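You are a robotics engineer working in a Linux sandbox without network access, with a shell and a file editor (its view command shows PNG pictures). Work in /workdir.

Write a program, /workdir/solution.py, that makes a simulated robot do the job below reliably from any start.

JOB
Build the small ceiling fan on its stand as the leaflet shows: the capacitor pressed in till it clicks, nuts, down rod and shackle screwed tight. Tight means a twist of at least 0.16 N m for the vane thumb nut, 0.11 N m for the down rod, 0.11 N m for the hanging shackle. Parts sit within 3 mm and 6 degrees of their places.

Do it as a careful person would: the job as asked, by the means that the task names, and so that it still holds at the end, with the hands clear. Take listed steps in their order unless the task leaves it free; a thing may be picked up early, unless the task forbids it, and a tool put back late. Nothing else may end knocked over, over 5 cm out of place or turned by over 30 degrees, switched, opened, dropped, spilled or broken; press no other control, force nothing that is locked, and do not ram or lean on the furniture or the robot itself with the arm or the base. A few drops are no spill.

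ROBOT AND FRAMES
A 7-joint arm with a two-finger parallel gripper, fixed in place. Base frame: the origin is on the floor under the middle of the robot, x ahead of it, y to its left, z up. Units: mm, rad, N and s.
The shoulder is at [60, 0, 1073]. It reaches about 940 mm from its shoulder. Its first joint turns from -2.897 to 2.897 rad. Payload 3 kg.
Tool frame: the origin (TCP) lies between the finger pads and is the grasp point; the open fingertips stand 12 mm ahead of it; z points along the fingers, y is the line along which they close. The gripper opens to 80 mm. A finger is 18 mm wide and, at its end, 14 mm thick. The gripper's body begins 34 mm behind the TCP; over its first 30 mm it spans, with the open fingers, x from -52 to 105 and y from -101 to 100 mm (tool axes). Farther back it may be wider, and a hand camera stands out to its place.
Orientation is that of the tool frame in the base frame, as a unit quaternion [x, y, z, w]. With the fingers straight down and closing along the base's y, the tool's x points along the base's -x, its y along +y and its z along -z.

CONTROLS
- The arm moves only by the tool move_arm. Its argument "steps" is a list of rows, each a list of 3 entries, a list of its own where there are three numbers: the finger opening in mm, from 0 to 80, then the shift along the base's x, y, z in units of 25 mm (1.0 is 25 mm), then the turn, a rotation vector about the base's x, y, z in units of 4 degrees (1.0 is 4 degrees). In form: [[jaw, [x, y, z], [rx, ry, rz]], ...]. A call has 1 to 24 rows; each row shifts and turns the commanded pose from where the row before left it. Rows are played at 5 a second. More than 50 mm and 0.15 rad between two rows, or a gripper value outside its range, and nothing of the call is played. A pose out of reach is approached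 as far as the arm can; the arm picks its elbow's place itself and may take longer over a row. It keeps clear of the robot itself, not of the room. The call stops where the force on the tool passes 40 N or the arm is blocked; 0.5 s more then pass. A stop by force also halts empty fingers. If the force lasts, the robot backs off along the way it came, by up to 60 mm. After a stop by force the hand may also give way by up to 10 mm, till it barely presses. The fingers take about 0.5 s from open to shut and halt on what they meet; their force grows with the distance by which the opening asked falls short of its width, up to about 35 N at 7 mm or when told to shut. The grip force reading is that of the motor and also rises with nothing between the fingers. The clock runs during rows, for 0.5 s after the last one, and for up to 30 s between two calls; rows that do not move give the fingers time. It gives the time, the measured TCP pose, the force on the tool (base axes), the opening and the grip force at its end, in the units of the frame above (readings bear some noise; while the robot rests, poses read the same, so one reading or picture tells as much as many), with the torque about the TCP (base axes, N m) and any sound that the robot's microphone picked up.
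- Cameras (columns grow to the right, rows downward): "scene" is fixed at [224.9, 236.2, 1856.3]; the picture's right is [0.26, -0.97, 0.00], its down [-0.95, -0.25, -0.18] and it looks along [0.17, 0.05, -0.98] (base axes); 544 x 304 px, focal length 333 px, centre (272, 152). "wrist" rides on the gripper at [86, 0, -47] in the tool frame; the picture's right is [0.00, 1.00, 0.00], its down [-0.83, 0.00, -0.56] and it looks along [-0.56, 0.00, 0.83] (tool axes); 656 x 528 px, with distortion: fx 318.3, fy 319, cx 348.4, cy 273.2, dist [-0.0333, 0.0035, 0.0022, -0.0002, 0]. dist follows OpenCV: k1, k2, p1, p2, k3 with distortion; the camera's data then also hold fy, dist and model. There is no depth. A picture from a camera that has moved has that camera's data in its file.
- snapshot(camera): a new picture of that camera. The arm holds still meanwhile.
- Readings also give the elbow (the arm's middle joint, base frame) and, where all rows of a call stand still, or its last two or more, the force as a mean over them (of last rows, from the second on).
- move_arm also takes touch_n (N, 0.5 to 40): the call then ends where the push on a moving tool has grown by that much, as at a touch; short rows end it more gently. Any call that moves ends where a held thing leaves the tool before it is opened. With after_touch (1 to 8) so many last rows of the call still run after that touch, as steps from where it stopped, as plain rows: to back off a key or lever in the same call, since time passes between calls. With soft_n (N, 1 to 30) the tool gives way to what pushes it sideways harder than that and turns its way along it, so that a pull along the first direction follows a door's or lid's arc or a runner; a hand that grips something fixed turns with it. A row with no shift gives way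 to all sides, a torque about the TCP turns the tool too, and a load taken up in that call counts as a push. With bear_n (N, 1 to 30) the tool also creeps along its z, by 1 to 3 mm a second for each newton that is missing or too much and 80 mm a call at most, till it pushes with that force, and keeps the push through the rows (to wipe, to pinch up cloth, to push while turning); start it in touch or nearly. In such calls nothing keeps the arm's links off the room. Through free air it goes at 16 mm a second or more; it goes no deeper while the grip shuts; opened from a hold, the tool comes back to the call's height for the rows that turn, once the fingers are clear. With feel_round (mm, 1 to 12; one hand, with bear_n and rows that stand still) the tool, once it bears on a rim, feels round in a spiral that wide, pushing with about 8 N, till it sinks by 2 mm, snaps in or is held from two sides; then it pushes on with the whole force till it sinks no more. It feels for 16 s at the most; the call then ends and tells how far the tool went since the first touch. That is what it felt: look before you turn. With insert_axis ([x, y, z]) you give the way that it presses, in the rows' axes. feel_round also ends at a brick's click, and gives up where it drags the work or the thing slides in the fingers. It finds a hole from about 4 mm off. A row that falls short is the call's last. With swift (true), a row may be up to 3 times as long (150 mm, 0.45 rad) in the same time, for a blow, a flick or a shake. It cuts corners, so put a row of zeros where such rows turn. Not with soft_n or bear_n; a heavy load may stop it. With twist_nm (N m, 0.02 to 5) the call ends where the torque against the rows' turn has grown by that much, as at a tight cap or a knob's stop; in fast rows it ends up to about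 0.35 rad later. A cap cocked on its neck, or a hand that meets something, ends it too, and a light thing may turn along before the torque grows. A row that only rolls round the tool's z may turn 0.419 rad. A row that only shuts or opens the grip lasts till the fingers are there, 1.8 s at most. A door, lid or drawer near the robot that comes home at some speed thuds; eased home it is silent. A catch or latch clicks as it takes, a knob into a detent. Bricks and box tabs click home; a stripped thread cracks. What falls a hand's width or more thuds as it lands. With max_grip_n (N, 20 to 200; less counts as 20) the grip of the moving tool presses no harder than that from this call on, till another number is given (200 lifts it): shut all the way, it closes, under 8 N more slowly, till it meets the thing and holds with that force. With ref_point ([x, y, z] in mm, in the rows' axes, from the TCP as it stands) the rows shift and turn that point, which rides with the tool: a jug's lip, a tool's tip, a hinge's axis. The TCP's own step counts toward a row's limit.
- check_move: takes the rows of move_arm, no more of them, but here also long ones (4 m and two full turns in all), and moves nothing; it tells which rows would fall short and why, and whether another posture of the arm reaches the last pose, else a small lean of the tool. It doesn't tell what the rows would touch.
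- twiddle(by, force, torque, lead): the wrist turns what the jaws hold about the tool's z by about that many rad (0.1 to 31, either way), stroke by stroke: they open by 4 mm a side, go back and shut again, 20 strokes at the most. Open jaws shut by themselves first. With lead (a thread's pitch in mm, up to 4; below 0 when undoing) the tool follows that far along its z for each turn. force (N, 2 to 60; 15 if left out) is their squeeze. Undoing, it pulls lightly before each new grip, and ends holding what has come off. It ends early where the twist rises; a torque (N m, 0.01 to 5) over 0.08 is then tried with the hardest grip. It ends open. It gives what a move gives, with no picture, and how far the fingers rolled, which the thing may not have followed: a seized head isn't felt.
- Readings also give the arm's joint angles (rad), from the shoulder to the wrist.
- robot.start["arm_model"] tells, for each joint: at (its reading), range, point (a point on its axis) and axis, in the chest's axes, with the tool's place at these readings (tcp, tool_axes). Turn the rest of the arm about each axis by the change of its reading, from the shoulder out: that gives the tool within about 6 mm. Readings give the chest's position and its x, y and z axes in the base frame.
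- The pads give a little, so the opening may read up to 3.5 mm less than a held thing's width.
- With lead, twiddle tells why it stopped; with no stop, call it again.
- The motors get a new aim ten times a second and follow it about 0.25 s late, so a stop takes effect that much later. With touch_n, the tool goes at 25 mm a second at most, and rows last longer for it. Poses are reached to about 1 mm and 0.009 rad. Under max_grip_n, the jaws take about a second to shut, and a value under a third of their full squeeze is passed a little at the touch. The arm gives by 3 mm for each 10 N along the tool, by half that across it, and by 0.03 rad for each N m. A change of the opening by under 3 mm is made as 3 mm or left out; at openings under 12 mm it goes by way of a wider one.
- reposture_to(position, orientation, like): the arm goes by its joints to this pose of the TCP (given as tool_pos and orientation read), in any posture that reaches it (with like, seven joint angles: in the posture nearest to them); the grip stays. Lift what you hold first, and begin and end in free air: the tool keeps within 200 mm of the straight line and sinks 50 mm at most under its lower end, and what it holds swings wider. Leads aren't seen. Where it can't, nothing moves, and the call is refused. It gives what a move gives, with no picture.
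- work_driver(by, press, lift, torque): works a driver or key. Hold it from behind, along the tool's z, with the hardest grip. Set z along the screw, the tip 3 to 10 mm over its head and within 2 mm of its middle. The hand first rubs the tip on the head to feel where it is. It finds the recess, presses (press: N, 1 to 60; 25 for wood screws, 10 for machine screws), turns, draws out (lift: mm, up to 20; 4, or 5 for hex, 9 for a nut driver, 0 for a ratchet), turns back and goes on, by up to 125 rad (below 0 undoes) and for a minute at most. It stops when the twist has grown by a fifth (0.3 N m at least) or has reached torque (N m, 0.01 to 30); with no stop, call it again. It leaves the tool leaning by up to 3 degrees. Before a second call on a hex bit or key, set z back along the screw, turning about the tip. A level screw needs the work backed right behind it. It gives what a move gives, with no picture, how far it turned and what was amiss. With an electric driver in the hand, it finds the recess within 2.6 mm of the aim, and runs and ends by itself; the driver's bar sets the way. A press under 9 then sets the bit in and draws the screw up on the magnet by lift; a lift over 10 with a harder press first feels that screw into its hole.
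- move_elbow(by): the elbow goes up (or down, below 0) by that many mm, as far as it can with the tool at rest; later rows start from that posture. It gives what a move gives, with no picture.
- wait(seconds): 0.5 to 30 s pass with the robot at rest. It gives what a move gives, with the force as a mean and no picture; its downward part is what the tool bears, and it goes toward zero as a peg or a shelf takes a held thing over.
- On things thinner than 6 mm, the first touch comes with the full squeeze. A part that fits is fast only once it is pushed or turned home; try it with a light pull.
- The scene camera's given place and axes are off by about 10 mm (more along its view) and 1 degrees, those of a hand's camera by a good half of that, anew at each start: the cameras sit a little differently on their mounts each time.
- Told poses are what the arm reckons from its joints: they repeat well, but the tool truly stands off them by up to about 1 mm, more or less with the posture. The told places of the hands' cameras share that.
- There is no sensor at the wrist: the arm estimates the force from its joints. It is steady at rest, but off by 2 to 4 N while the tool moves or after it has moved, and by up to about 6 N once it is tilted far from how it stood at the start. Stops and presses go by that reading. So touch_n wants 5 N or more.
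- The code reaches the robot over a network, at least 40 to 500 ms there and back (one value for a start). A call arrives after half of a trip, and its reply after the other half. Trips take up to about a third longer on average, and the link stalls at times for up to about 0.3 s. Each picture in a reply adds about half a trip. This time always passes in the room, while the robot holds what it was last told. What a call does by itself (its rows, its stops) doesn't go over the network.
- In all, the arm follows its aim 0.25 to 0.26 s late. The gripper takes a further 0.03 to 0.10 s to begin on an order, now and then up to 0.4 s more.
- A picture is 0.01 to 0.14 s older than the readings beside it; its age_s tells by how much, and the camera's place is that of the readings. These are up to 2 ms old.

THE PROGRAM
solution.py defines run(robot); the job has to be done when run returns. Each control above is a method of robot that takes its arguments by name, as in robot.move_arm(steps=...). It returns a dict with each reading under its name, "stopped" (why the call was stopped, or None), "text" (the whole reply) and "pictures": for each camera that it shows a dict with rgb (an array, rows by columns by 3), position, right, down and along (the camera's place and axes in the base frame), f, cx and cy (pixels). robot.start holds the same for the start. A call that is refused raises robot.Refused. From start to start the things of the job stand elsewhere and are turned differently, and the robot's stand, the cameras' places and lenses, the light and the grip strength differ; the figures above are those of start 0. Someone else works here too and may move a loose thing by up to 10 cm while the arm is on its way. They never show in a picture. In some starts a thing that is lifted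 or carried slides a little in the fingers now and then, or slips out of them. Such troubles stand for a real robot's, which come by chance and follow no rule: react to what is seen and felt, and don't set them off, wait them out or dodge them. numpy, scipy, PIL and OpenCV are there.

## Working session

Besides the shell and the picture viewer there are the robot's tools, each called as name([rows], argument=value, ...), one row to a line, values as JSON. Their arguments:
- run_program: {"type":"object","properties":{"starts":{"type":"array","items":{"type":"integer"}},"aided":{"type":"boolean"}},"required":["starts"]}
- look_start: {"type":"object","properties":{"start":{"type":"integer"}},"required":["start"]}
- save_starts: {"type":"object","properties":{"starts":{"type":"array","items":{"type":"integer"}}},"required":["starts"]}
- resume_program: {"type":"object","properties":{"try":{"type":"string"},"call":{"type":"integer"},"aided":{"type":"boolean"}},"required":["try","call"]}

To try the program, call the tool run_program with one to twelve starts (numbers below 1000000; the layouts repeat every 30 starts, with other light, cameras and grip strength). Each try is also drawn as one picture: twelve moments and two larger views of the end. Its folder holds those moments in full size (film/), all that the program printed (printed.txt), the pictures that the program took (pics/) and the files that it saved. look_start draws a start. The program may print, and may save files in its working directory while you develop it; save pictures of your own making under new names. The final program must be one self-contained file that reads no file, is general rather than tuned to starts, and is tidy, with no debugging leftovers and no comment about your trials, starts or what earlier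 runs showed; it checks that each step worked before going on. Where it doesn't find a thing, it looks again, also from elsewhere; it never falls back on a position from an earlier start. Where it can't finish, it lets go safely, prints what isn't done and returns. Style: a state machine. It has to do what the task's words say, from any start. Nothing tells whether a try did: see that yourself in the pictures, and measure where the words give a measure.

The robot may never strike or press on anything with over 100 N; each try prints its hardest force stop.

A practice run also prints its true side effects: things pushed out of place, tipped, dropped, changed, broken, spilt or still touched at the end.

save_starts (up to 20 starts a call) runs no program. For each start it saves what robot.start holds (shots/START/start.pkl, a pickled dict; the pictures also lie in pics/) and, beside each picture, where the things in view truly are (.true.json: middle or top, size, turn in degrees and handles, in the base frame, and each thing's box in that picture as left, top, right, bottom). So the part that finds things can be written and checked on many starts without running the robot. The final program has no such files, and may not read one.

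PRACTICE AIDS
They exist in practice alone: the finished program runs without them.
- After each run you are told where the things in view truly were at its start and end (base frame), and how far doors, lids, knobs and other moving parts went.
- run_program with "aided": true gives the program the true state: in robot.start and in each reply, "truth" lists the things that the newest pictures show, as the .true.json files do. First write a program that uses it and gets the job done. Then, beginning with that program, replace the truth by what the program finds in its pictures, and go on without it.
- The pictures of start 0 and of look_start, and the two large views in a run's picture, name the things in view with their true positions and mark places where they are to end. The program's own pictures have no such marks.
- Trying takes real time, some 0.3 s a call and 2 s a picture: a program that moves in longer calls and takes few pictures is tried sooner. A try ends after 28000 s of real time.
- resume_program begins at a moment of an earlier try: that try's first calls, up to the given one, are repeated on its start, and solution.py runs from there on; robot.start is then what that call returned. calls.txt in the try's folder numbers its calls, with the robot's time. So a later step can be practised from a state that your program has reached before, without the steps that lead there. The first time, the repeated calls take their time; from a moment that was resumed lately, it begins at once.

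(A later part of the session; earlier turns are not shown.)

run_program(starts=[45,47,49,50,55,83], aided=true)

```text
start 45: the program ran to its end; ended at 1156 s after 414 calls; force stops 0; side effects: none; picture: runs/026_start45/film.png
truly, at the start (base frame, mm): fan motor middle [537.0, 427.0, 785.0], turned 54.0 degrees; fan vane middle [195.0, 667.0, 766.0], turned 48.0 degrees; fan vane middle [258.0, 610.0, 766.0], turned 48.0 degrees; fan vane middle [321.0, 552.0, 766.0], turned 48.0 degrees; motor canopy middle [774.0, 207.0, 782.0], turned 139.0 degrees; rod sleeve middle [664.0, 169.0, 763.0], turned -45.0 degrees; ceiling canopy middle [801.0, 36.0, 767.0], turned 46.0 degrees; vane thumb nut middle [585.0, 101.0, 749.0], turned 72.0 degrees; vane thumb nut middle [713.0, 269.0, 755.0], turned 69.0 degrees; vane thumb nut middle [657.0, 254.0, 755.0], turned -45.0 degrees; capacitor middle [868.0, 54.0, 750.0], turned -67.0 degrees; down rod middle [830.0, 165.0, 832.0], turned -45.0 degrees; hanging shackle middle [629.0, 137.0, 761.0], turned -105.0 degrees; parts board middle [256.0, 607.0, 750.0], turned -42.0 degrees
truly, at the end (base frame, mm): fan motor middle [537.0, 427.0, 785.0], turned 54.0 degrees; fan vane middle [524.0, 601.0, 818.0], turned 83.0 degrees; fan vane middle [632.0, 360.0, 818.0], turned -36.0 degrees; fan vane middle [505.0, 471.0, 827.0], turned -22.0 degrees; motor canopy middle [774.0, 207.0, 782.0], turned 139.0 degrees; rod sleeve middle [664.0, 169.0, 763.0], turned -45.0 degrees; ceiling canopy middle [801.0, 36.0, 767.0], turned 46.0 degrees; vane thumb nut middle [585.0, 101.0, 749.0], turned 72.0 degrees; vane thumb nut middle [713.0, 269.0, 755.0], turned 69.0 degrees; vane thumb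 nut middle [657.0, 254.0, 755.0], turned -45.0 degrees; capacitor middle [868.0, 54.0, 750.0], turned -67.0 degrees; down rod middle [830.0, 165.0, 832.0], turned -45.0 degrees; hanging shackle middle [629.0, 137.0, 761.0], turned -105.0 degrees
truly, parts that move: cream welcome box right inner wall turns from 90 (shut) to 0 (open) degrees: 0 at the start, 0 to 0 on the way, 0 at the end; cream welcome box right wall top turns from 90 (shut) to 0 (open) degrees: 0 at the start, 0 to 0 on the way, 0 at the end; cream welcome box right outer wall turns from 90 (shut) to 0 (open) degrees: 0 at the start, 0 to 0 on the way, 0 at the end; cream welcome box right front ear turns from 90 (shut) to 0 (open) degrees: -0 at the start, -0 to -0 on the way, -0 at the end; cream welcome box right back ear turns from 90 (shut) to 0 (open) degrees: 0 at the start, 0 to 0 on the way, 0 at the end
END setbacks 7 calls 414 cpu 203 MB 337 done 2

start 47: the program ran to its end; ended at 2232 s after 732 calls; force stops 0; side effects: none; picture: runs/026_start47/film.png
truly, at the start (base frame, mm): fan motor middle [553.0, 299.0, 785.0], turned 42.0 degrees; fan vane middle [288.0, 607.0, 766.0], turned 43.0 degrees; fan vane middle [345.0, 545.0, 766.0], turned 43.0 degrees; fan vane middle [403.0, 482.0, 766.0], turned 43.0 degrees; motor canopy middle [752.0, 83.0, 782.0], turned -45.0 degrees; rod sleeve middle [528.0, 26.0, 759.0], turned 96.0 degrees; ceiling canopy middle [711.0, -183.0, 767.0], turned 10.0 degrees; vane thumb nut middle [594.0, 8.0, 755.0], turned -171.0 degrees; vane thumb nut middle [700.0, -1.0, 755.0], turned 164.0 degrees; capacitor middle [632.0, -46.0, 758.0], turned 83.0 degrees; down rod middle [830.0, 24.0, 832.0], turned -45.0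 degrees; hanging shackle middle [815.0, -34.0, 761.0], turned 8.0 degrees; parts board middle [343.0, 543.0, 750.0], turned -47.0 degrees; shower cap pack middle [116.0, 590.0, 749.0], turned -51.0 degrees; sewing kit middle [201.0, 675.0, 748.0], turned -40.0 degrees; cream welcome box right inner wall middle [41.0, 693.0, 741.0], turned to 0.0 degrees (shut 90.0, open 0.0)
truly, at the end (base frame, mm): fan motor middle [553.0, 298.0, 785.0], turned 43.0 degrees; fan vane middle [339.0, 528.0, 762.0], turned 95.0 degrees; fan vane middle [380.0, 286.0, 818.0], turned -164.0 degrees; fan vane middle [631.0, 212.0, 818.0], turned -48.0 degrees; motor canopy middle [752.0, 83.0, 782.0], turned -45.0 degrees; rod sleeve middle [528.0, 26.0, 759.0], turned 96.0 degrees; ceiling canopy middle [711.0, -183.0, 767.0], turned 10.0 degrees; vane thumb nut middle [594.0, 8.0, 755.0], turned -170.0 degrees; vane thumb nut middle [700.0, -1.0, 755.0], turned 164.0 degrees; vane thumb nut middle [601.0, 341.0, 819.0], turned -14.0 degrees; capacitor middle [632.0, -44.0, 758.0], turned 87.0 degrees; down rod middle [830.0, 24.0, 832.0], turned -45.0 degrees; hanging shackle middle [815.0, -34.0, 761.0], turned 8.0 degrees
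truly, parts that move: cream welcome box right inner wall turns from 90 (shut) to 0 (open) degrees: 0 at the start, 0 to 0 on the way, 0 at the end; cream welcome box right wall top turns from 90 (shut) to 0 (open) degrees: 0 at the start, 0 to 0 on the way, 0 at the end; cream welcome box right back ear turns from 90 (shut) to 0 (open) degrees: 0 at the start, 0 to 0 on the way, 0 at the end; cream welcome box right lid wing turns from 90 (shut) to 0 (open) degrees: 0 at the start, 0 to 0 on the way, 0 at the end; cream welcome box right outer wall turns from 90 (shut) to 0 (open) degrees: 0 at the start, 0 to 0 on the way, 0 at the end; cream welcome box right front ear turns from 90 (shut) to 0 (open) degrees: -0 at the start, -0 to -0 on the way, -0 at the end; cream welcome box tuck flap turns from 90 (shut) to 0 (open) degrees: -0 at the start, -0 to -0 on the way, -0 at the end; cream welcome box lid turns from 90 (shut) to 0 (open) degrees: -0 at the start, -0 to -0 on the way, -0 at the end
END setbacks 9 calls 732 cpu 326 MB 345 done 1

start 49: the program ran to its end; ended at 2971 s after 912 calls; force stops 0; side effects: none; picture: runs/026_start49/film.png
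truly, at the start (base frame, mm): fan motor middle [562.0, 394.0, 785.0], turned -46.0 degrees; fan vane middle [242.0, 648.0, 766.0], turned 43.0 degrees; fan vane middle [299.0, 586.0, 766.0], turned 43.0 degrees; fan vane middle [357.0, 524.0, 766.0], turned 43.0 degrees; motor canopy middle [755.0, 164.0, 782.0], turned -44.0 degrees; rod sleeve middle [667.0, 107.0, 763.0], turned -44.0 degrees; ceiling canopy middle [687.0, -22.0, 772.0], turned 99.0 degrees; vane thumb nut middle [541.0, 88.0, 751.0], turned -133.0 degrees; vane thumb nut middle [737.0, 57.0, 755.0], turned -156.0 degrees; vane thumb nut middle [659.0, 192.0, 755.0], turned -44.0 degrees; capacitor middle [642.0, 68.0, 758.0], turned 91.0 degrees; down rod middle [833.0, 106.0, 832.0], turned -44.0 degrees; hanging shackle middle [794.0, 84.0, 761.0], turned -150.0 degrees; parts board middle [297.0, 584.0, 750.0], turned -47.0 degrees; sewing kit middle [201.0, 745.0, 748.0], turned -40.0 degrees
truly, at the end (base frame, mm): fan motor middle [561.0, 394.0, 785.0], turned -46.0 degrees; fan vane middle [549.0, 568.0, 818.0], turned 104.0 degrees; fan vane middle [477.0, 313.0, 818.0], turned -136.0 degrees; fan vane middle [733.0, 378.0, 818.0], turned -16.0 degrees; motor canopy middle [587.0, 419.0, 846.0], turned -12.0 degrees; rod sleeve middle [587.0, 419.0, 895.0], turned 7.0 degrees; ceiling canopy middle [587.0, 419.0, 934.0], turned 89.0 degrees; vane thumb nut middle [532.0, 366.0, 825.0], turned 146.0 degrees; vane thumb nut middle [568.0, 493.0, 825.0], turned 42.0 degrees; vane thumb nut middle [660.0, 399.0, 825.0], turned -127.0 degrees; down rod middle [587.0, 419.0, 897.0], turned -3.0 degrees; hanging shackle middle [587.0, 419.0, 992.0], turned 180.0 degrees
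truly, parts that move: cream welcome box right inner wall turns from 90 (shut) to 0 (open) degrees: 0 at the start, 0 to 0 on the way, 0 at the end; cream welcome box right wall top turns from 90 (shut) to 0 (open) degrees: 0 at the start, 0 to 0 on the way, 0 at the end
END setbacks 13 calls 912 cpu 185 MB 354 done 12

start 50: the program ran to its end; ended at 621 s after 220 calls; force stops 0; side effects: none; picture: runs/026_start50/film.png
truly, at the start (base frame, mm): fan motor middle [498.0, 483.0, 785.0], turned -138.0 degrees; fan vane middle [165.0, 695.0, 766.0], turned 43.0 degrees; fan vane middle [223.0, 633.0, 766.0], turned 43.0 degrees; fan vane middle [282.0, 571.0, 766.0], turned 43.0 degrees; motor canopy middle [717.0, 260.0, 782.0], turned -45.0 degrees; rod sleeve middle [843.0, 251.0, 754.0], turned 138.0 degrees; ceiling canopy middle [703.0, 4.0, 767.0], turned -72.0 degrees; vane thumb nut middle [656.0, 178.0, 755.0], turned -32.0 degrees; vane thumb nut middle [709.0, 115.0, 755.0], turned -146.0 degrees; vane thumb nut middle [704.0, 397.0, 747.0], turned 97.0 degrees; capacitor middle [619.0, 136.0, 758.0], turned -39.0 degrees; down rod middle [795.0, 201.0, 832.0], turned -45.0 degrees; hanging shackle middle [603.0, 204.0, 761.0], turned 32.0 degrees; parts board middle [675.0, 201.0, 750.0], turned -45.0 degrees
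truly, at the end (base frame, mm): fan motor middle [498.0, 483.0, 785.0], turned -138.0 degrees; fan vane middle [474.0, 310.0, 818.0], turned -108.0 degrees; fan vane middle [672.0, 486.0, 818.0], turned 12.0 degrees; fan vane middle [697.0, 422.0, 749.0], turned 37.0 degrees; motor canopy middle [717.0, 260.0, 782.0], turned -45.0 degrees; rod sleeve middle [843.0, 251.0, 754.0], turned 138.0 degrees; ceiling canopy middle [703.0, 4.0, 767.0], turned -72.0 degrees; vane thumb nut middle [656.0, 178.0, 755.0], turned -32.0 degrees; vane thumb nut middle [709.0, 115.0, 755.0], turned -146.0 degrees; vane thumb nut middle [705.0, 394.0, 747.0], turned 97.0 degrees; capacitor middle [619.0, 136.0, 758.0], turned -39.0 degrees; down rod middle [795.0, 201.0, 832.0], turned -45.0 degrees; hanging shackle middle [603.0, 204.0, 761.0], turned 32.0 degrees
truly, parts that move: cream welcome box right inner wall turns from 90 (shut) to 0 (open) degrees: 0 at the start, 0 to 0 on the way, 0 at the end
END setbacks 72 calls 220 cpu 224 MB 348 done 2

start 55: the program ran to its end; ended at 1186 s after 436 calls; force stops 0; side effects: none; picture: runs/026_start55/film.png
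truly, at the start (base frame, mm): fan motor middle [504.0, 332.0, 785.0], turned -44.0 degrees; fan vane middle [214.0, 616.0, 766.0], turned 49.0 degrees; fan vane middle [278.0, 560.0, 766.0], turned 49.0 degrees; fan vane middle [341.0, 503.0, 766.0], turned 49.0 degrees; motor canopy middle [711.0, 186.0, 782.0], turned 11.0 degrees; rod sleeve middle [832.0, 96.0, 759.0], turned 73.0 degrees; ceiling canopy middle [667.0, -65.0, 772.0], turned -111.0 degrees; vane thumb nut middle [494.0, 61.0, 751.0], turned -58.0 degrees; vane thumb nut middle [579.0, 105.0, 755.0], turned -45.0 degrees; vane thumb nut middle [612.0, 153.0, 755.0], turned -54.0 degrees; capacitor middle [632.0, 66.0, 758.0], turned -100.0 degrees; down rod middle [795.0, 59.0, 832.0], turned -45.0 degrees; hanging shackle middle [692.0, 39.0, 761.0], turned 45.0 degrees; parts board middle [276.0, 557.0, 750.0], turned -41.0 degrees; sewing kit middle [165.0, 710.0, 748.0], turned -40.0 degrees
truly, at the end (base frame, mm): fan motor middle [504.0, 332.0, 785.0], turned -44.0 degrees; fan vane middle [289.0, 529.0, 757.0], turned 119.0 degrees; fan vane middle [678.0, 319.0, 818.0], turned -15.0 degrees; fan vane middle [449.0, 449.0, 751.0], turned 29.0 degrees; motor canopy middle [711.0, 186.0, 782.0], turned 11.0 degrees; rod sleeve middle [832.0, 96.0, 759.0], turned 73.0 degrees; ceiling canopy middle [667.0, -65.0, 772.0], turned -111.0 degrees; vane thumb nut middle [494.0, 61.0, 751.0], turned -58.0 degrees; vane thumb nut middle [579.0, 105.0, 755.0], turned -45.0 degrees; vane thumb nut middle [612.0, 153.0, 755.0], turned -54.0 degrees; capacitor middle [632.0, 66.0, 758.0], turned -100.0 degrees; down rod middle [795.0, 59.0, 832.0], turned -45.0 degrees; hanging shackle middle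 [692.0, 39.0, 761.0], turned 45.0 degrees
truly, parts that move: cream welcome box back wall turns from 90 (shut) to 0 (open) degrees: -0 at the start, -0 to -0 on the way, -0 at the end; cream welcome box right inner wall turns from 90 (shut) to 0 (open) degrees: 0 at the start, 0 to 0 on the way, 0 at the end; cream welcome box right wall top turns from 90 (shut) to 0 (open) degrees: 0 at the start, 0 to 0 on the way, 0 at the end; cream welcome box right back ear turns from 90 (shut) to 0 (open) degrees: 0 at the start, 0 to 0 on the way, 0 at the end; cream welcome box right lid wing turns from 90 (shut) to 0 (open) degrees: 0 at the start, 0 to 0 on the way, 0 at the end; cream welcome box right front ear turns from 90 (shut) to 0 (open) degrees: -0 at the start, -0 to -0 on the way, -0 at the end
END setbacks 2 calls 436 cpu 205 MB 340 done 1

start 83: the program ran to its end; ended at 1334 s after 426 calls; force stops 0; side effects: none; picture: runs/026_start83/film.png
truly, at the start (base frame, mm): fan motor middle [449.0, 484.0, 785.0], turned 138.0 degrees; fan vane middle [76.0, 696.0, 766.0], turned 47.0 degrees; fan vane middle [138.0, 638.0, 766.0], turned 47.0 degrees; fan vane middle [200.0, 579.0, 766.0], turned 47.0 degrees; motor canopy middle [676.0, 263.0, 782.0], turned -36.0 degrees; rod sleeve middle [496.0, 187.0, 763.0], turned 41.0 degrees; ceiling canopy middle [625.0, 116.0, 772.0], turned 43.0 degrees; vane thumb nut middle [450.0, 221.0, 755.0], turned 162.0 degrees; vane thumb nut middle [525.0, 255.0, 755.0], turned 50.0 degrees; vane thumb nut middle [664.0, 370.0, 747.0], turned -168.0 degrees; capacitor middle [682.0, 153.0, 758.0], turned -120.0 degrees; down rod middle [724.0, 201.0, 832.0], turned -45.0 degrees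; hanging shackle middle [588.0, 198.0, 761.0], turned -180.0 degrees; parts board middle [604.0, 201.0, 750.0], turned -45.0 degrees
truly, at the end (base frame, mm): fan motor middle [448.0, 484.0, 785.0], turned 138.0 degrees; fan vane middle [275.0, 489.0, 818.0], turned 168.0 degrees; fan vane middle [528.0, 570.0, 818.0], turned 47.0 degrees; fan vane middle [470.0, 310.0, 818.0], turned -72.0 degrees; motor canopy middle [676.0, 263.0, 782.0], turned -36.0 degrees; rod sleeve middle [496.0, 187.0, 763.0], turned 41.0 degrees; ceiling canopy middle [625.0, 116.0, 772.0], turned 43.0 degrees; vane thumb nut middle [457.0, 240.0, 751.0], turned -177.0 degrees; vane thumb nut middle [447.0, 384.0, 825.0], turned 120.0 degrees; vane thumb nut middle [475.0, 513.0, 825.0], turned -163.0 degrees; capacitor middle [681.0, 152.0, 758.0], turned -121.0 degrees; down rod middle [724.0, 201.0, 832.0], turned -45.0 degrees; hanging shackle middle [588.0, 198.0, 761.0], turned -180.0 degrees
END setbacks 75 calls 426 cpu 282 MB 348 done 5
```

```bash
cd /workdir; ls; ls dev runs | head -150; wc -l src/*.py; cat dev/hook.py; cat dev/sum.sh
```

```text
build.py
dev
explib.py
mont.py
pics
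runs
shots
solution.py
src
start0
survey.py
survey.txt
view
dev:
bases.pkl
bases.py
cal.pkl
cases.pkl
collect.py
collect2.py
cs.py
ds.py
e1.py
ed.py
f0.txt
f1.py
f1.txt
fan.py
fc.py
fc0.pkl
fc1.pkl
fl.py
fz.py
geo.py
gt.pkl
h1.py
hm.py
hook.py
m1.py
m2.py
m3.py
mx.pkl
p1.py
p2.py
reach.py
resume.txt
sc.py
st.py
sum.sh
t1.py
t10.py
t11.py
t12.py
t13.py
t14.py
t15.py
t16.py
t17.py
t18.py
t19.py
t2.py
t20.py
t21.py
t22.py
t23.py
t24.py
t25.py
t3.py
t30.py
t31.py
t32.py
t33.py
t34.py
t35.py
t36.py
t37.py
t38.py
t39.py
t4.py
t40.py
t41.py
t42.py
t43.py
t44.py
t45.py
t46.py
t47.py
t48.py
t49.py
t5.py
t6.py
t7.py
t8.py
t9.py
v1.py
v2.py
v3.py
wrap.py

runs:
002_start1
004_start0
005_start0
006_start0
007_start0
008_start0
009_start0
010_start0
011_start0
012_start28
012_start3
013_start0
013_start1
013_start10
013_start2
013_start4
013_start5
013_start6
013_start7
013_start8
013_start9
014_start11
014_start12
014_start13
014_start14
014_start15
014_start27
015_start16
015_start17
015_start18
015_start19
015_start20
015_start21
015_start22
015_start23
015_start24
015_start25
015_start26
015_start29
016_start25
016_start27
017_start27
018_start27
019_start27
020_start27
021_start16
021_start18
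021_start21
021_start23
021_start24
021_start28
022_start30
022_start31
022_start32
022_start51
022_start53
022_start54
023_start33
023_start34
023_start35
023_start36
023_start37
023_start38
    19 src/00_head.py
   109 src/10_geometry.py
   152 src/20_shapes.py
    65 src/30_catalogue.py
   120 src/35_kinds.py
   251 src/40_vision.py
   221 src/50_arm.py
    92 src/60_world.py
   253 src/70_scene.py
   359 src/80_planner.py
   224 src/85_eyes.py
   389 src/90_job.py
  2254 total
def _install(R,job):
    import os,time
    rng=np.random.default_rng(int(time.time()*1000)%100000+os.getpid())
    chance={VANES:.6,NUTS:.6,CAPACITORS:.7,RODS:.9,MOTOR_CANOPIES:.7,SLEEVES:.7,CEILING_CANOPIES:.7,SHACKLES:.7}
    decided=set(); Job.MOST_SETBACKS=70; Job.MOST_STEPS=600
    travel=Arm.travel
    def tr(arm,goal,heights):
        if arm.load is not None and R.state in('fit','set_aside'):
            k=job.move.part.kind; key=(k.name,len(job.scene.free_seats(k)))
            if key not in decided:
                decided.add(key)
                if rng.random()<chance[k]:
                    path=[arm.tool]
                    for g in route(arm,goal,heights):
                        s=path[-1]; sh,ro=(g-s)[:3,3],turn_vector(g[:3,:3]@s[:3,:3].T); n=int(max(length(sh)/30,length(ro)/.135))+1; u=np.arange(1,n+1)[:,None]/n
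                        path.extend(pose(s[:3,3]+u*sh,turn(u*ro)@s[:3,:3]))
                    rows=arm.rows(path[0],path[1:]); f=rng.random(); i=int(f*len(rows)); rows=rows[:i+2]
                    for r in rows[i:]: r[0]=float(min(arm.width+16,80))
                    rows+=[[rows[-1][0],*Arm.STILL]]*3+[[0.0,*Arm.STILL]]*3
                    print('   INJECT',k.name,'at %.2f'%f,place(path[i]@inverse(job.move.grip),k.shape.middle).round())
                    load,arm.load=arm.load,None
                    cut=max(len(rows)-20,0)
                    for a in range(0,cut,24): arm.play(rows[a:min(a+24,cut)])
                    arm.play(rows[cut:]); arm.load=load; arm.read(R.last)
        return travel(arm,goal,heights)
    Arm.travel=tr
    seek=Job.seek; fails={}
    def sk(s):
        miss=s.scene.missing(); seen={}
        snap=Arm.picture
        def pc(a):
            p=snap(a)
            for t in R.truth or []:
                if any(k.name.split()[-1] in t['name'] and (k is not VANES or t['name']=='fan vane') for k in miss): seen[(t['name'],tuple(np.round(np.array(t['centre'])/4)))]=t
            return p
        Arm.picture=pc
        try: r=seek(s)
        finally: Arm.picture=snap
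        for t in seen.values():
            if all(length(p.middle-np.array(t['centre']))>6 for p in s.scene.parts): print('   UNKNOWN',t['name'],t['centre'],t.get('tilt'))
        for k in s.scene.missing():
            fails[k]=fails.get(k,0)+1
            if fails[k]>=2:
                print('   GIVEUP',k.name)
                if k in(VANES,RODS): return State.LEAVE
                n=s.scene.free_seats(k)[-1]; s.scene.parts.append(Part(k,s.scene.seat(k,n),n,True,True))
        return r
    Job.seek=sk
_install(R,job)
#!/bin/bash
# summary of runs with prefix $1
for d in /workdir/runs/$1_*; do echo "== $(basename $d) $(tail -1 $d/log.txt | cut -c1-100)"; grep -h "INJECT\|UNKNOWN\|GIVEUP\|DRAW_STAND\|^!!\|^not done\|Error\|crack\|thud" $d/log.txt | cut -c1-130 | uniq -c | head -${2:-14}; done
```

```bash
cd /workdir; dev/sum.sh 026 30 2>&1 | cut -c1-220 | head -150
```

```text
== 026_start45 END setbacks 7 calls 414 cpu 203 MB 337 done 2
      1    INJECT vane at 0.56 [503. 463. 854.]
      1 !! fit: the part has slipped out of the fingers
      1    UNKNOWN fan vane [511.0, 469.0, 825.0] 17
      1 !! the vane is not home
      1 !! no vane can be taken
      1    UNKNOWN fan vane [505.0, 471.0, 827.0] 44
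      1    GIVEUP vane
      1 not done: 1 x vane
      1 not done: 3 x thumb nut
      1 not done: 1 x capacitor
      1 not done: 1 x down rod
      1 not done: 1 x motor canopy
      1 not done: 1 x sleeve
      1 not done: 1 x ceiling canopy
      1 not done: 1 x shackle
== 026_start47 END setbacks 9 calls 732 cpu 326 MB 345 done 1
      1    INJECT thumb nut at 0.01 [699. 172. 775.]
      1 !! set_aside: the part has slipped out of the fingers
      1    INJECT vane at 0.55 [543. 351. 854.]
      3 !! fit: the part has slipped out of the fingers
      1 !! the vane does not show on its seat
      1    UNKNOWN fan vane [380.0, 285.0, 820.0] 5
      3 !! the vane did not go on
      1 !! fit: the part has slipped out of the fingers
      1    UNKNOWN fan vane [380.0, 286.0, 818.0] 0
      1    GIVEUP vane
      1 not done: 2 x vane
      1 not done: 3 x thumb nut
      1 not done: 1 x capacitor
      1 not done: 1 x down rod
      1 not done: 1 x motor canopy
      1 not done: 1 x sleeve
      1 not done: 1 x ceiling canopy
      1 not done: 1 x shackle
== 026_start49 END setbacks 13 calls 912 cpu 185 MB 354 done 12
      1    INJECT vane at 0.12 [378. 523. 801.]
      1 !! fit: the part has slipped out of the fingers
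      1    INJECT vane at 0.07 [304. 585. 788.]
      1 !! fit: the part has slipped out of the fingers
      1    INJECT vane at 0.52 [393. 636. 822.]
      1 !! fit: the part has slipped out of the fingers
      1    INJECT thumb nut at 0.13 [658. 192. 774.]
      1 !! fit: the part has slipped out of the fingers
      1    INJECT thumb nut at 0.70 [657. 364. 871.]
      1 !! fit: the part has slipped out of the fingers
      1    INJECT capacitor at 0.15 [640.  70. 806.]
      1 !! set_aside: the part has slipped out of the fingers
      1    INJECT down rod at 0.14 [818. 145. 893.]
      1 !! fit: the part has slipped out of the fingers
      1    INJECT sleeve at 0.39 [672. 215. 875.]
      1     .703 move  p [665.3 254.6 921.1] F [-0.2 -0.1  1.2] T-0.04 w 0.0 j3 0.35 j7 -0.60 heard: thud
      1 !! fit: the part has slipped out of the fingers
      1    INJECT ceiling canopy at 0.35 [699. 115. 874.]
      1     .778 move  p [723.  129.9 920.6] F [ 0.2 -0.5  1.9] T-0.15 w 0.0 j3 0.12 j7 -0.51 heard: thud
      1 !! fit: the part has slipped out of the fingers
      1    INJECT shackle at 0.98 [ 586.  420. 1024.]
      1 !! the shackle has slid in the fingers
      1 !! fit: the part has slipped out of the fingers
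      2 !! the shackle is not home
== 026_start50 END setbacks 72 calls 220 cpu 224 MB 348 done 2
      1    INJECT vane at 0.98 [676. 465. 854.]
      1 !! fit: the part has slipped out of the fingers
     15 !! no vane can be taken
      1 not done: 1 x vane
      1 not done: 3 x thumb nut
      1 not done: 1 x capacitor
      1 not done: 1 x down rod
      1 not done: 1 x motor canopy
      1 not done: 1 x sleeve
      1 not done: 1 x ceiling canopy
      1 not done: 1 x shackle
== 026_start55 END setbacks 2 calls 436 cpu 205 MB 340 done 1
      1    INJECT vane at 0.32 [424. 480. 841.]
      1 !! fit: the part has slipped out of the fingers
      1    UNKNOWN fan vane [449.0, 449.0, 751.0] 170
      1    INJECT vane at 0.44 [291. 529. 818.]
      1 !! fit: the part has slipped out of the fingers
      1    UNKNOWN fan vane [449.0, 449.0, 751.0] 170
      1    GIVEUP vane
      1 not done: 2 x vane
      1 not done: 3 x thumb nut
      1 not done: 1 x capacitor
      1 not done: 1 x down rod
      1 not done: 1 x motor canopy
      1 not done: 1 x sleeve
      1 not done: 1 x ceiling canopy
      1 not done: 1 x shackle
== 026_start83 END setbacks 75 calls 426 cpu 282 MB 348 done 5
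      1    INJECT thumb nut at 0.12 [455. 242. 819.]
      1 !! set_aside: the part has slipped out of the fingers
      1    INJECT vane at 0.65 [421. 376. 857.]
      1 !! fit: the part has slipped out of the fingers
      1    INJECT vane at 0.16 [177. 642. 793.]
      1 !! fit: the part has slipped out of the fingers
      1    INJECT vane at 0.10 [ 88. 693. 790.]
      1 !! fit: the part has slipped out of the fingers
     15 !! no thumb nut can be taken
      1 not done: 1 x thumb nut
      1 not done: 1 x capacitor
      1 not done: 1 x down rod
      1 not done: 1 x motor canopy
      1 not done: 1 x sleeve
      1 not done: 1 x ceiling canopy
      1 not done: 1 x shackle
```

```bash
cd /workdir; cat src/00_head.py src/10_geometry.py src/20_shapes.py src/30_catalogue.py src/35_kinds.py
```

```text
"""Build the small ceiling fan on its stand, in the order of the leaflet.

Every thing is known by its shape. It is found by laying that shape over the edges in the
wrist camera's pictures, and measured again before it is gripped and while it is held.
Grips and paths are chosen against a height map of all that has been seen. A state machine
(class Job) takes each part through fetching, fitting, tightening and checking.

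Lengths are in mm and angles in rad; a pose is a 4 x 4 matrix in the base frame.
"""
import copy
import dataclasses
import enum
import functools
import itertools

import cv2
import numpy as np
from scipy.spatial.transform import Rotation

# ---------------------------------------------------------------------------- geometry

X, Y, Z = np.eye(3)
DEG = np.pi / 180
inverse = np.linalg.inv


def length(v):
    return np.linalg.norm(v, axis=-1)


def unit(v):
    v = np.asarray(v, float)
    return v / np.maximum(length(v), 1e-9)[..., None]


def turn(vector):
    """The rotation matrix of a rotation vector (or of each of many)."""
    vector = np.asarray(vector, float)
    return Rotation.from_rotvec(vector.reshape(-1, 3)).as_matrix().reshape(vector.shape + (3,))


def turn_vector(axes):
    return Rotation.from_matrix(axes).as_rotvec()


def about(axis, angle):
    return turn(np.multiply.outer(angle, axis))


def heading(angle):
    return np.stack([np.cos(angle), np.sin(angle), np.zeros_like(angle)], -1)


def bearing(v):
    return np.arctan2(v[..., 1], v[..., 0])


def wrap(angle, middle=0.0):
    return (angle - middle + np.pi) % (2 * np.pi) - np.pi + middle


def circle(count):
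    return np.arange(count) * 2 * np.pi / count


def sphere(count):
    """Evenly spread unit vectors, from straight up to straight down."""
    z = np.linspace(1, -1, count)
    return heading(np.arange(count) * 2.39996) * np.sqrt(1 - z * z)[:, None] + np.outer(z, Z)


def swing(start, end):
    """The rotation vector that takes one direction to another by the shortest way."""
    axis = np.cross(start, end)
    angle = np.arctan2(length(axis), np.sum(start * end, -1))
    return unit(axis + 1e-7 * X) * angle[..., None]


def stood(direction):
    """Axes with z along the direction and a level y."""
    return about(Z, bearing(direction)) @ about(Y, np.arccos(np.clip(direction[..., 2], -1, 1)))


def pose(position=(0, 0, 0), axes=np.eye(3)):
    position, axes = np.asarray(position, float), np.asarray(axes, float)
    out = np.zeros(np.broadcast_shapes(position.shape[:-1], axes.shape[:-2]) + (4, 4))
    out[..., :3, :3], out[..., :3, 3], out[..., 3, 3] = axes, position, 1
    return out


def turns(count):
    return pose(axes=about(Z, circle(count)))


def place(frame, points):
    """Points of a frame (or of each of many) in the axes that the frame is given in."""
    moved = points @ np.swapaxes(frame[..., :3, :3], -1, -2)
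    return moved + (frame[..., :3, 3] if frame.ndim == 2 else frame[..., None, :3, 3])


def raised(frame, by):
    return pose(np.multiply.outer(by, Z)) @ frame


def tilt(frame):
    return np.arccos(np.clip(frame[..., 2, 2], -1, 1))


def levelled(frame):
    return pose(frame[:3, 3], turn(swing(frame[:3, 2], Z)) @ frame[:3, :3])


def alike(frames, other, weights):
    """Which poses are about the same as another, with a weight for each of the three axes and for the position."""
    return length(length((frames - other) * weights)) < 0.5


def grid(*ranges):
    return np.stack(np.meshgrid(*ranges, indexing="ij"), -1).reshape(-1, len(ranges))


def steps_along(start, end, spacing):
    """The middles of equal pieces of a line, and the length of a piece."""
    span = length(end - start)
    count = max(1, int(np.ceil(span / spacing)))
    return start + np.outer((np.arange(count) + 0.5) / count, end - start), span / count


# ------------------------------------------------------------------------------ shapes

class Solid:
    """A body made from a flat outline. Its edges are points, each with a short piece of line."""

    CELL = 0.2

    def __init__(self, outline, filled, low, high, frame):
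        self.outline, self.frame = np.array(outline, float), pose() if frame is None else frame
        self.middle = (np.array(low) + high) / 2
        self.radius = length(np.subtract(high, low)) / 2
        self.corner = filled.min(0) - 1
        mask = np.zeros(((filled.max(0) + 1 - self.corner) / self.CELL).astype(int)[::-1], np.uint8)
        cv2.fillPoly(mask, [np.round((filled - self.corner) / self.CELL).astype(np.int32)], 1)
        self.mask = cv2.erode(mask, np.ones((5, 5), np.uint8)).astype(bool)

    def within_outline(self, u, v):
        column = ((u - self.corner[0]) / self.CELL + 0.5).astype(int).clip(0, self.mask.shape[1] - 1)
        row = ((v - self.corner[1]) / self.CELL + 0.5).astype(int).clip(0, self.mask.shape[0] - 1)
        return self.mask[row, column]

    def sides(self):
        return zip(self.outline, np.roll(self.outline, -1, 0))

    def hides(self, points, eye):
        """Which of the points lie behind this body, seen from the eye."""
        rays = unit(eye - points)
        nearest = np.sum((self.middle - points) * rays, 1)
        half = np.sqrt(np.maximum(self.radius ** 2 - length(self.middle - points) ** 2 + nearest ** 2, 0))
        enter, leave = np.maximum(nearest - half, 0.3), np.minimum(nearest + half, length(eye - points))
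        hidden = leave > enter
        if hidden.any():
            depth = enter[hidden, None] + np.outer((leave - enter)[hidden], np.linspace(0, 1, 48) ** 1.5)
            hidden[hidden] = self.contains(points[hidden, None] + depth[..., None] * rays[hidden, None]).any(1)
        return hidden


class Lathe(Solid):
    """An outline of (radius, height) pairs, listed up the outside and spun about z."""

    def __init__(self, outline, frame=None, creases=True):
        filled, self.creases = np.array(outline, float), creases
        (_, bottom), (radius, top) = filled.min(0), filled.max(0)
        filled[filled[:, 0] == 0, 0] = -2
        super().__init__(outline, filled, (-radius, 0, bottom), (radius, 0, top), frame)

    def contains(self, points):
        return self.within_outline(np.hypot(points[..., 0], points[..., 1]), points[..., 2])

    def edges(self, eye, spacing):
        for start, end in self.sides():
            if start[0] > 0 and self.creases:
                angles = circle(max(10, int(2 * np.pi * start[0] / spacing)))
                yield (start[0] * heading(angles) + start[1] * Z,
                       heading(angles + np.pi / 2) * start[0] * angles[1])
            widen, rise = end - start
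            if rise > 0 and start[0] > 0:
                grazing = (start[0] + widen * (eye[2] - start[1]) / rise) / max(length(eye[:2]), 1e-6)
                for side in (-1, 1) if abs(grazing) < 1 else ():
                    out = heading(bearing(eye) + side * np.arccos(grazing))
                    yield line_edge(start[0] * out + start[1] * Z, end[0] * out + end[1] * Z, spacing)

    def surface(self, spacing):
        for start, end in self.sides():
            if start[0] > 0 or end[0] > 0:
                for radius, height in [start, *steps_along(start, end, spacing)[0]]:
                    yield radius * heading(circle(int(2 * np.pi * radius / spacing) + 1)) + height * Z


class Prism(Solid):
    """An outline in x and y, drawn out along z."""

    def __init__(self, outline, bottom, top, frame=None):
        filled = np.array(outline, float)
        super().__init__(outline, filled, (*filled.min(0), bottom), (*filled.max(0), top), frame)
        self.levels = (bottom, top)

    def contains(self, points):
        return (self.within_outline(points[..., 0], points[..., 1])
                & (points[..., 2] > self.levels[0] + 0.25) & (points[..., 2] < self.levels[1] - 0.25))

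    def edges(self, eye, spacing):
        for start, end in self.sides():
            for level in self.levels:
                yield line_edge(np.r_[start, level], np.r_[end, level], spacing)
            if len(self.outline) == 4:
                yield line_edge(np.r_[start, self.levels[0]], np.r_[start, self.levels[1]], spacing)

    def surface(self, spacing):
        rim = np.vstack([[start, *steps_along(start, end, spacing)[0]] for start, end in self.sides()])
        face = grid(*(np.arange(low, high, spacing) for low, high in zip(rim.min(0), rim.max(0))))
        face = face[self.within_outline(*face.T)]
        for level in np.linspace(*self.levels, int(np.ptp(self.levels) / spacing) + 2):
            yield np.c_[rim, np.full(len(rim), level)]
        for level in self.levels:
            yield np.c_[face, np.full(len(face), level)]


def line_edge(start, end, spacing):
    points, piece = steps_along(start, end, spacing)
    return points, np.tile(unit(end - start) * piece, (len(points), 1))


def block(x, y, z, frame=None):
    return Prism([(x[0], y[0]), (x[1], y[0]), (x[1], y[1]), (x[0], y[1])], *z, frame)


def peg(radius, bottom, top, frame=None):
    return Lathe([(0, bottom), (radius, bottom), (radius, top), (0, top)], frame)


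class Shape:
    """A rigid thing as a union of solids. `spacing` is the distance between its edge points."""

    def __init__(self, solids, spacing=2.0):
        self.solids, self.spacing = solids, spacing

    def hides(self, points, eye):
        hidden = np.zeros(len(points), bool)
        for solid in self.solids:
            back = inverse(solid.frame)
            hidden[~hidden] = solid.hides(place(back, points[~hidden]), place(back, eye))
        return hidden

    def contains(self, points):
        return np.any([solid.contains(place(inverse(solid.frame), points)) for solid in self.solids], 0)

    def edges(self, eye):
        """The edges and outlines that show from the eye: points and their pieces of line."""
        points, pieces = [], []
        for solid in self.solids:
            for at, along in solid.edges(place(inverse(solid.frame), eye), self.spacing):
                points.append(place(solid.frame, at))
                pieces.append(along @ solid.frame[:3, :3].T)
        points, pieces = np.vstack(points), np.vstack(pieces)
        seen = ~self.hides(points, eye)
        return points[seen], pieces[seen]

    @functools.cache
    def surface(self, spacing):
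        return np.vstack([place(solid.frame, np.vstack(list(solid.surface(spacing)))) for solid in self.solids])

    def middle(self):
        points = self.surface(4.0)
        return (points.min(0) + points.max(0)) / 2

    def radius(self):
        return length(self.surface(4.0) - self.middle).max()


# ------------------------------------------------------------------ the things' shapes
# The z of a part points up when the part is fitted. The motor's origin is the middle of its
# top, with x toward the capacitor's socket; a vane's origin is the same point.

TABLE = 740.0
BOARD_TOP = TABLE + 8
VANE_RESTS = TABLE + 19.5
MOTOR_TOP = TABLE + 72
ARMS = pose(axes=about(Z, np.array([180, 60, -60]) * DEG))
PIN_AT, STUD_AT, SOCKET_AT = 55.0, 76.0, 25.0


def rounded(x, y, radius, start, end):
    return [(x + radius * np.cos(a), y + radius * np.sin(a)) for a in np.linspace(start, end, 4) * DEG]


MOTOR_BODY = Lathe([(0, -52), (68, -52), (88, -38), (93, -24.2), (93, -19.3), (93, -3), (90, 0), (0, 0)])
MOTOR = Shape(
    [MOTOR_BODY, peg(5.8, 0, 15.5), Lathe([(10.3, 0), (12.7, 0), (12.7, 7.4), (10.3, 7.4)], pose(SOCKET_AT * X))]
    + [solid for arm in ARMS for solid in (
        peg(2.45, 0, 10, arm @ pose(PIN_AT * X)), peg(2.95, 0, 17.5, arm @ pose(STUD_AT * X)),
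        block((161, 175), (-13.8, 13.8), (-60, -0.8), arm), block((50, 180), (-20, 20), (-72, -60), arm))],
    spacing=5.0)
MOTOR_AND_FEET = Shape([peg(90, -1, 0), *(block((50, 180), (-20, 20), (-61, -60), arm) for arm in ARMS)])
BOARD = Shape([block((-125, 125), (-125, 125), (-8, 0))], spacing=8.0)
BOARD_PEG = Shape([peg(7, 0, 12)])
BOARD_RESTS = Shape([block((x - 4, x + 4), (y - 9, y + 9), (0, 11.5)) for x in (-55, 20) for y in (-85, 0, 85)])
LEAFLET = Shape([block((5, 302), (-210, 210), (-1, 0), pose(axes=about(Y, -60.5 * DEG)))], spacing=8.0)
VANE = Shape([
    block((46.2, 200), (-11, 11), (0, 6)),
    Lathe([(2.95, 5.9), (3.0, 5.9), (3.0, 6), (2.95, 6)], pose(PIN_AT * X)),
    Lathe([(3.55, 5.9), (3.6, 5.9), (3.6, 6), (3.55, 6)], pose(STUD_AT * X)),
    Prism(rounded(117.7, -16.5, 7.7, 180, 270) + rounded(240, -8, 20, 270, 360)
          + rounded(240, 8, 20, 0, 90) + rounded(117.7, 16.5, 7.7, 90, 180),
          -2.5, 0, pose(8.5 * Z, about(X, 7.2 * DEG)))], spacing=4.0)
NUT = Shape([Lathe([(2.9, 0), (7, 0), (7, 4), (12.3, 4), (12.3, 14), (2.9, 14)])])
CAPACITOR = Shape([Lathe([(0, 0), (8.6, 0), (9.85, 1.2), (9.85, 36), (0, 36)])])
ROD = Shape([Lathe([(0, 0), (8.8, 0), (8.8, 150), (5.2, 154), (5.2, 169), (0, 169)])], spacing=3.0)
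MOTOR_CANOPY = Shape([Lathe([(40, 0), (43.7, 0), (43.7, 40), (16, 54), (16, 68), (9.35, 68), (9.35, 52), (40, 37)])],
                     spacing=4.0)
SLEEVE = Shape([Lathe([(9.7, 0), (14, 0), (14, 30), (9.7, 30)])])
CEILING_CANOPY = Shape([Lathe([(9.8, 0), (15, 0), (15, 10), (38.7, 27), (38.7, 48), (34.6, 48), (34.6, 29),
                               (9.8, 12)])], spacing=4.0)
SHACKLE = Shape([
    Lathe([(5.9, 0), (11.9, 0), (11.9, 16), (5.9, 16)]), block((-12.5, 12.5), (-14.8, 14.8), (16, 19.5)),
    block((-12.5, 12.5), (-14.8, -12.3), (19.5, 50)), block((-12.5, 12.5), (12.3, 14.8), (19.5, 50)),
    Lathe([(0, -12), (10.9, -12), (10.9, -7.9), (7.6, -2.9), (7.6, 2.9), (10.9, 7.9), (10.9, 12), (0, 12)],
          pose(36 * Z, about(X, np.pi / 2)), creases=False)], spacing=2.5)

# The hand, in the tool frame.
CAMERA_MOUNT = pose((86, 0, -47), turn(turn_vector(np.array([[0, -0.8271, -0.5621], [1, 0, 0], [0, -0.5621, 0.8271]]))))
HAND = Shape([
    block((-23, 23), (-101, 101), (-50, -34)), block((-32, 32), (-101, 101), (-100, -48)),
    block((-52, -31), (-35, 35), (-85, -41)), block((30, 76), (-20, 20), (-100, -62)),
    block((74, 108), (-22, 22), (-85, -46)), block((-88, 40), (-30, 30), (-145, -105)), peg(46, -190, -100)])


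@functools.cache
def fingers(opening, grown=0.0):
    outline = np.array([(-grown, 12 + grown), (-grown, -6), (14 - grown, -34), (38 + grown, -34),
                        (14.5 + grown, -5), (14.5 + grown, 12 + grown)]) + (opening / 2, 0)
    across = np.array([[0, 0, 1], [1, 0, 0], [0, 1, 0]])
    return Shape([Prism(outline, -9 - grown, 9 + grown, pose(axes=about(Z, side) @ across)) for side in (0, np.pi)])


# ------------------------------------------------------------------- the kinds of parts

@dataclasses.dataclass(frozen=True, eq=False)
class Hold:
    """A place where the pads take a part, in the part's frame.

    They close along y, turned about z by one of the `spins`. The fingers point down the part's z,
    or lean from that by an angle within `leans`. A hold on a `wall` has one finger inside the part.
    An `endwise` hold closes along z. A `makeshift` hold only serves to move the part elsewhere.
    """

    centre: tuple
    width: float
    spins: tuple = (0,)
    leans: tuple = (-180, 176)
    wall: bool = False
    endwise: bool = False
    makeshift: bool = False

    @property
    def opening(self):
        return self.width + 9


@dataclasses.dataclass(frozen=True)
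class Thread:
    """A thread's pitch, the twist in N m that makes it tight, and the TCP's height and squeeze for turning it."""

    pitch: float
    tight: float
    height: float
    squeeze: float = 15.0


@dataclasses.dataclass(frozen=True, eq=False)
class Kind:
    """A kind of part: how it looks and may lie, where it is held, and how it is fitted.

    The colour at its `core` points lies within `tints`. It is the same after a turn about z by a
    `symmetry`th of a circle. `seats` are its places in the motor's frame. It meets the top of its
    `carrier` at `entry` over its seat and goes freely down to `rest`. It is held `peek` to one side
    to let the camera see the carrier.
    """

    name: str
    shape: Shape
    core: np.ndarray
    tints: tuple
    attitudes: np.ndarray
    holds: tuple
    seats: np.ndarray
    carrier: Shape
    entry: float
    rest: float = 0.0
    thread: Thread = None
    peek: float = 0.0
    snaps: bool = False
    slides: bool = False
    reversible: bool = False
    symmetry: int = 24
    least_score: float = 0.55

    @property
    def round(self):
        return self.symmetry > 2


def ring(radius, *heights):
    return np.vstack([radius * heading(circle(10)) + height * Z for height in heights])


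def by_its_ends(height, leans=(0, 0)):
    return Hold((0, 0, height / 2), height, leans=leans, endwise=True, makeshift=True)


def on_axis(height):
    return pose([height * Z])


WOOD = ((0.05, 0.12, -9), (2, 9, 9))
RED_BROWN = ((0.2, 0.1, -9), (2, 9, 9))
BROWN = ((0.4, 0.6, -9), (2, 9, 9))
YELLOW = ((-0.1, 1.3, -9), (0.5, 9, 9))
BLACK = ((-9, -9, -9), (9, 9, -2.1))
WHITE = ((-0.09, -0.15, -0.9), (0.09, 0.15, 9))
GREY = ((-0.12, -0.15, -1.8), (0.15, 0.45, 9))
STEEL = ((-0.35, -0.3, -9), (0.3, 0.8, 9))

FLAT = about(Z, circle(120))
ANY_WAY = stood(np.vstack([sphere(170), heading(circle(24))]))
UP_OR_FLAT = stood(np.vstack([Z, heading(circle(120))]))
ANY_WAY_AND_SPIN = (ANY_WAY[:, None] @ about(Z, circle(6) / 2)).reshape(-1, 3, 3)

VANES = Kind("vane", VANE, grid(np.arange(150.0, 240, 15), [-12.0, 12.0], [8.5]), RED_BROWN, FLAT,
             (Hold((100, 0, 7), 22, (0, 180), (-44, 44)), Hold((66, 0, 8), 22, (0, 180), (-44, 44)),
              *(Hold((x, 0, 8), 41.2 + x / 16, (0, 180), (-44, 44), makeshift=True) for x in (140, 185, 230))),
             ARMS, MOTOR, entry=17.5, peek=22, symmetry=1, least_score=0.6)
NUTS = Kind("thumb nut", NUT, ring(8, 9, 13), STEEL, ANY_WAY, (Hold((0, 0, 9), 24.6), by_its_ends(14)),
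            ARMS @ pose((STUD_AT, 0, 6)), MOTOR, entry=11.5, rest=6, thread=Thread(1.0, 0.16, 19), least_score=0.58)
CAPACITORS = Kind("capacitor", CAPACITOR, ring(4, 10, 26), YELLOW, ANY_WAY, (Hold((0, 0, 27), 19.7), by_its_ends(36)),
                  pose([SOCKET_AT * X]), MOTOR, entry=7.4, rest=7, snaps=True)
RODS = Kind("down rod", ROD, ring(3, 30, 75, 120), GREY, UP_OR_FLAT,
            (Hold((0, 0, 141), 17.6), *(Hold((0, 0, z), 17.6, leans=(44, 136), makeshift=True) for z in (80, 30))),
            on_axis(0), MOTOR, entry=15.5, rest=10, thread=Thread(1.5, 0.11, 147, squeeze=30), least_score=0.5)
MOTOR_CANOPIES = Kind("motor canopy", MOTOR_CANOPY, ring(28, 25, 42), WHITE, ANY_WAY,
                      (Hold((0, 0, 63), 32), Hold((0, 41.8, 4), 3.7, (0, 180), (140, 220), wall=True)),
                      on_axis(0), ROD, entry=117, slides=True)
SLEEVES = Kind("sleeve", SLEEVE, ring(11, 10, 22), YELLOW, ANY_WAY, (Hold((0, 0, 24), 28), by_its_ends(30)),
               on_axis(68), ROD, entry=101, slides=True, reversible=True)
CEILING_CANOPIES = Kind("ceiling canopy", CEILING_CANOPY, ring(25, 25, 38), BROWN, ANY_WAY,
                        (Hold((0, 36.6, 43), 4.1, (0, 180), (-40, 40), wall=True),
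                         Hold((0, 0, 4), 30, leans=(120, 240))),
                        on_axis(98), ROD, entry=71, slides=True)
SHACKLES = Kind("shackle", SHACKLE, grid([-9.0, 9], [-6.0, 0, 6], [30.0, 36, 42]), BLACK, ANY_WAY_AND_SPIN,
                (Hold((0, 0, 37), 29.6), Hold((0, 0, 21), 25, spins=(90,)), by_its_ends(50, (0, 176))),
                on_axis(155), ROD, entry=14, rest=8, thread=Thread(1.5, 0.11, 44), symmetry=2, least_score=0.5)
LEAFLET_ORDER = (VANES, NUTS, CAPACITORS, RODS, MOTOR_CANOPIES, SLEEVES, CEILING_CANOPIES, SHACKLES)
EASIEST_SEEN_FIRST = (VANES, MOTOR_CANOPIES, CEILING_CANOPIES, RODS, SLEEVES, CAPACITORS, SHACKLES, NUTS)
```

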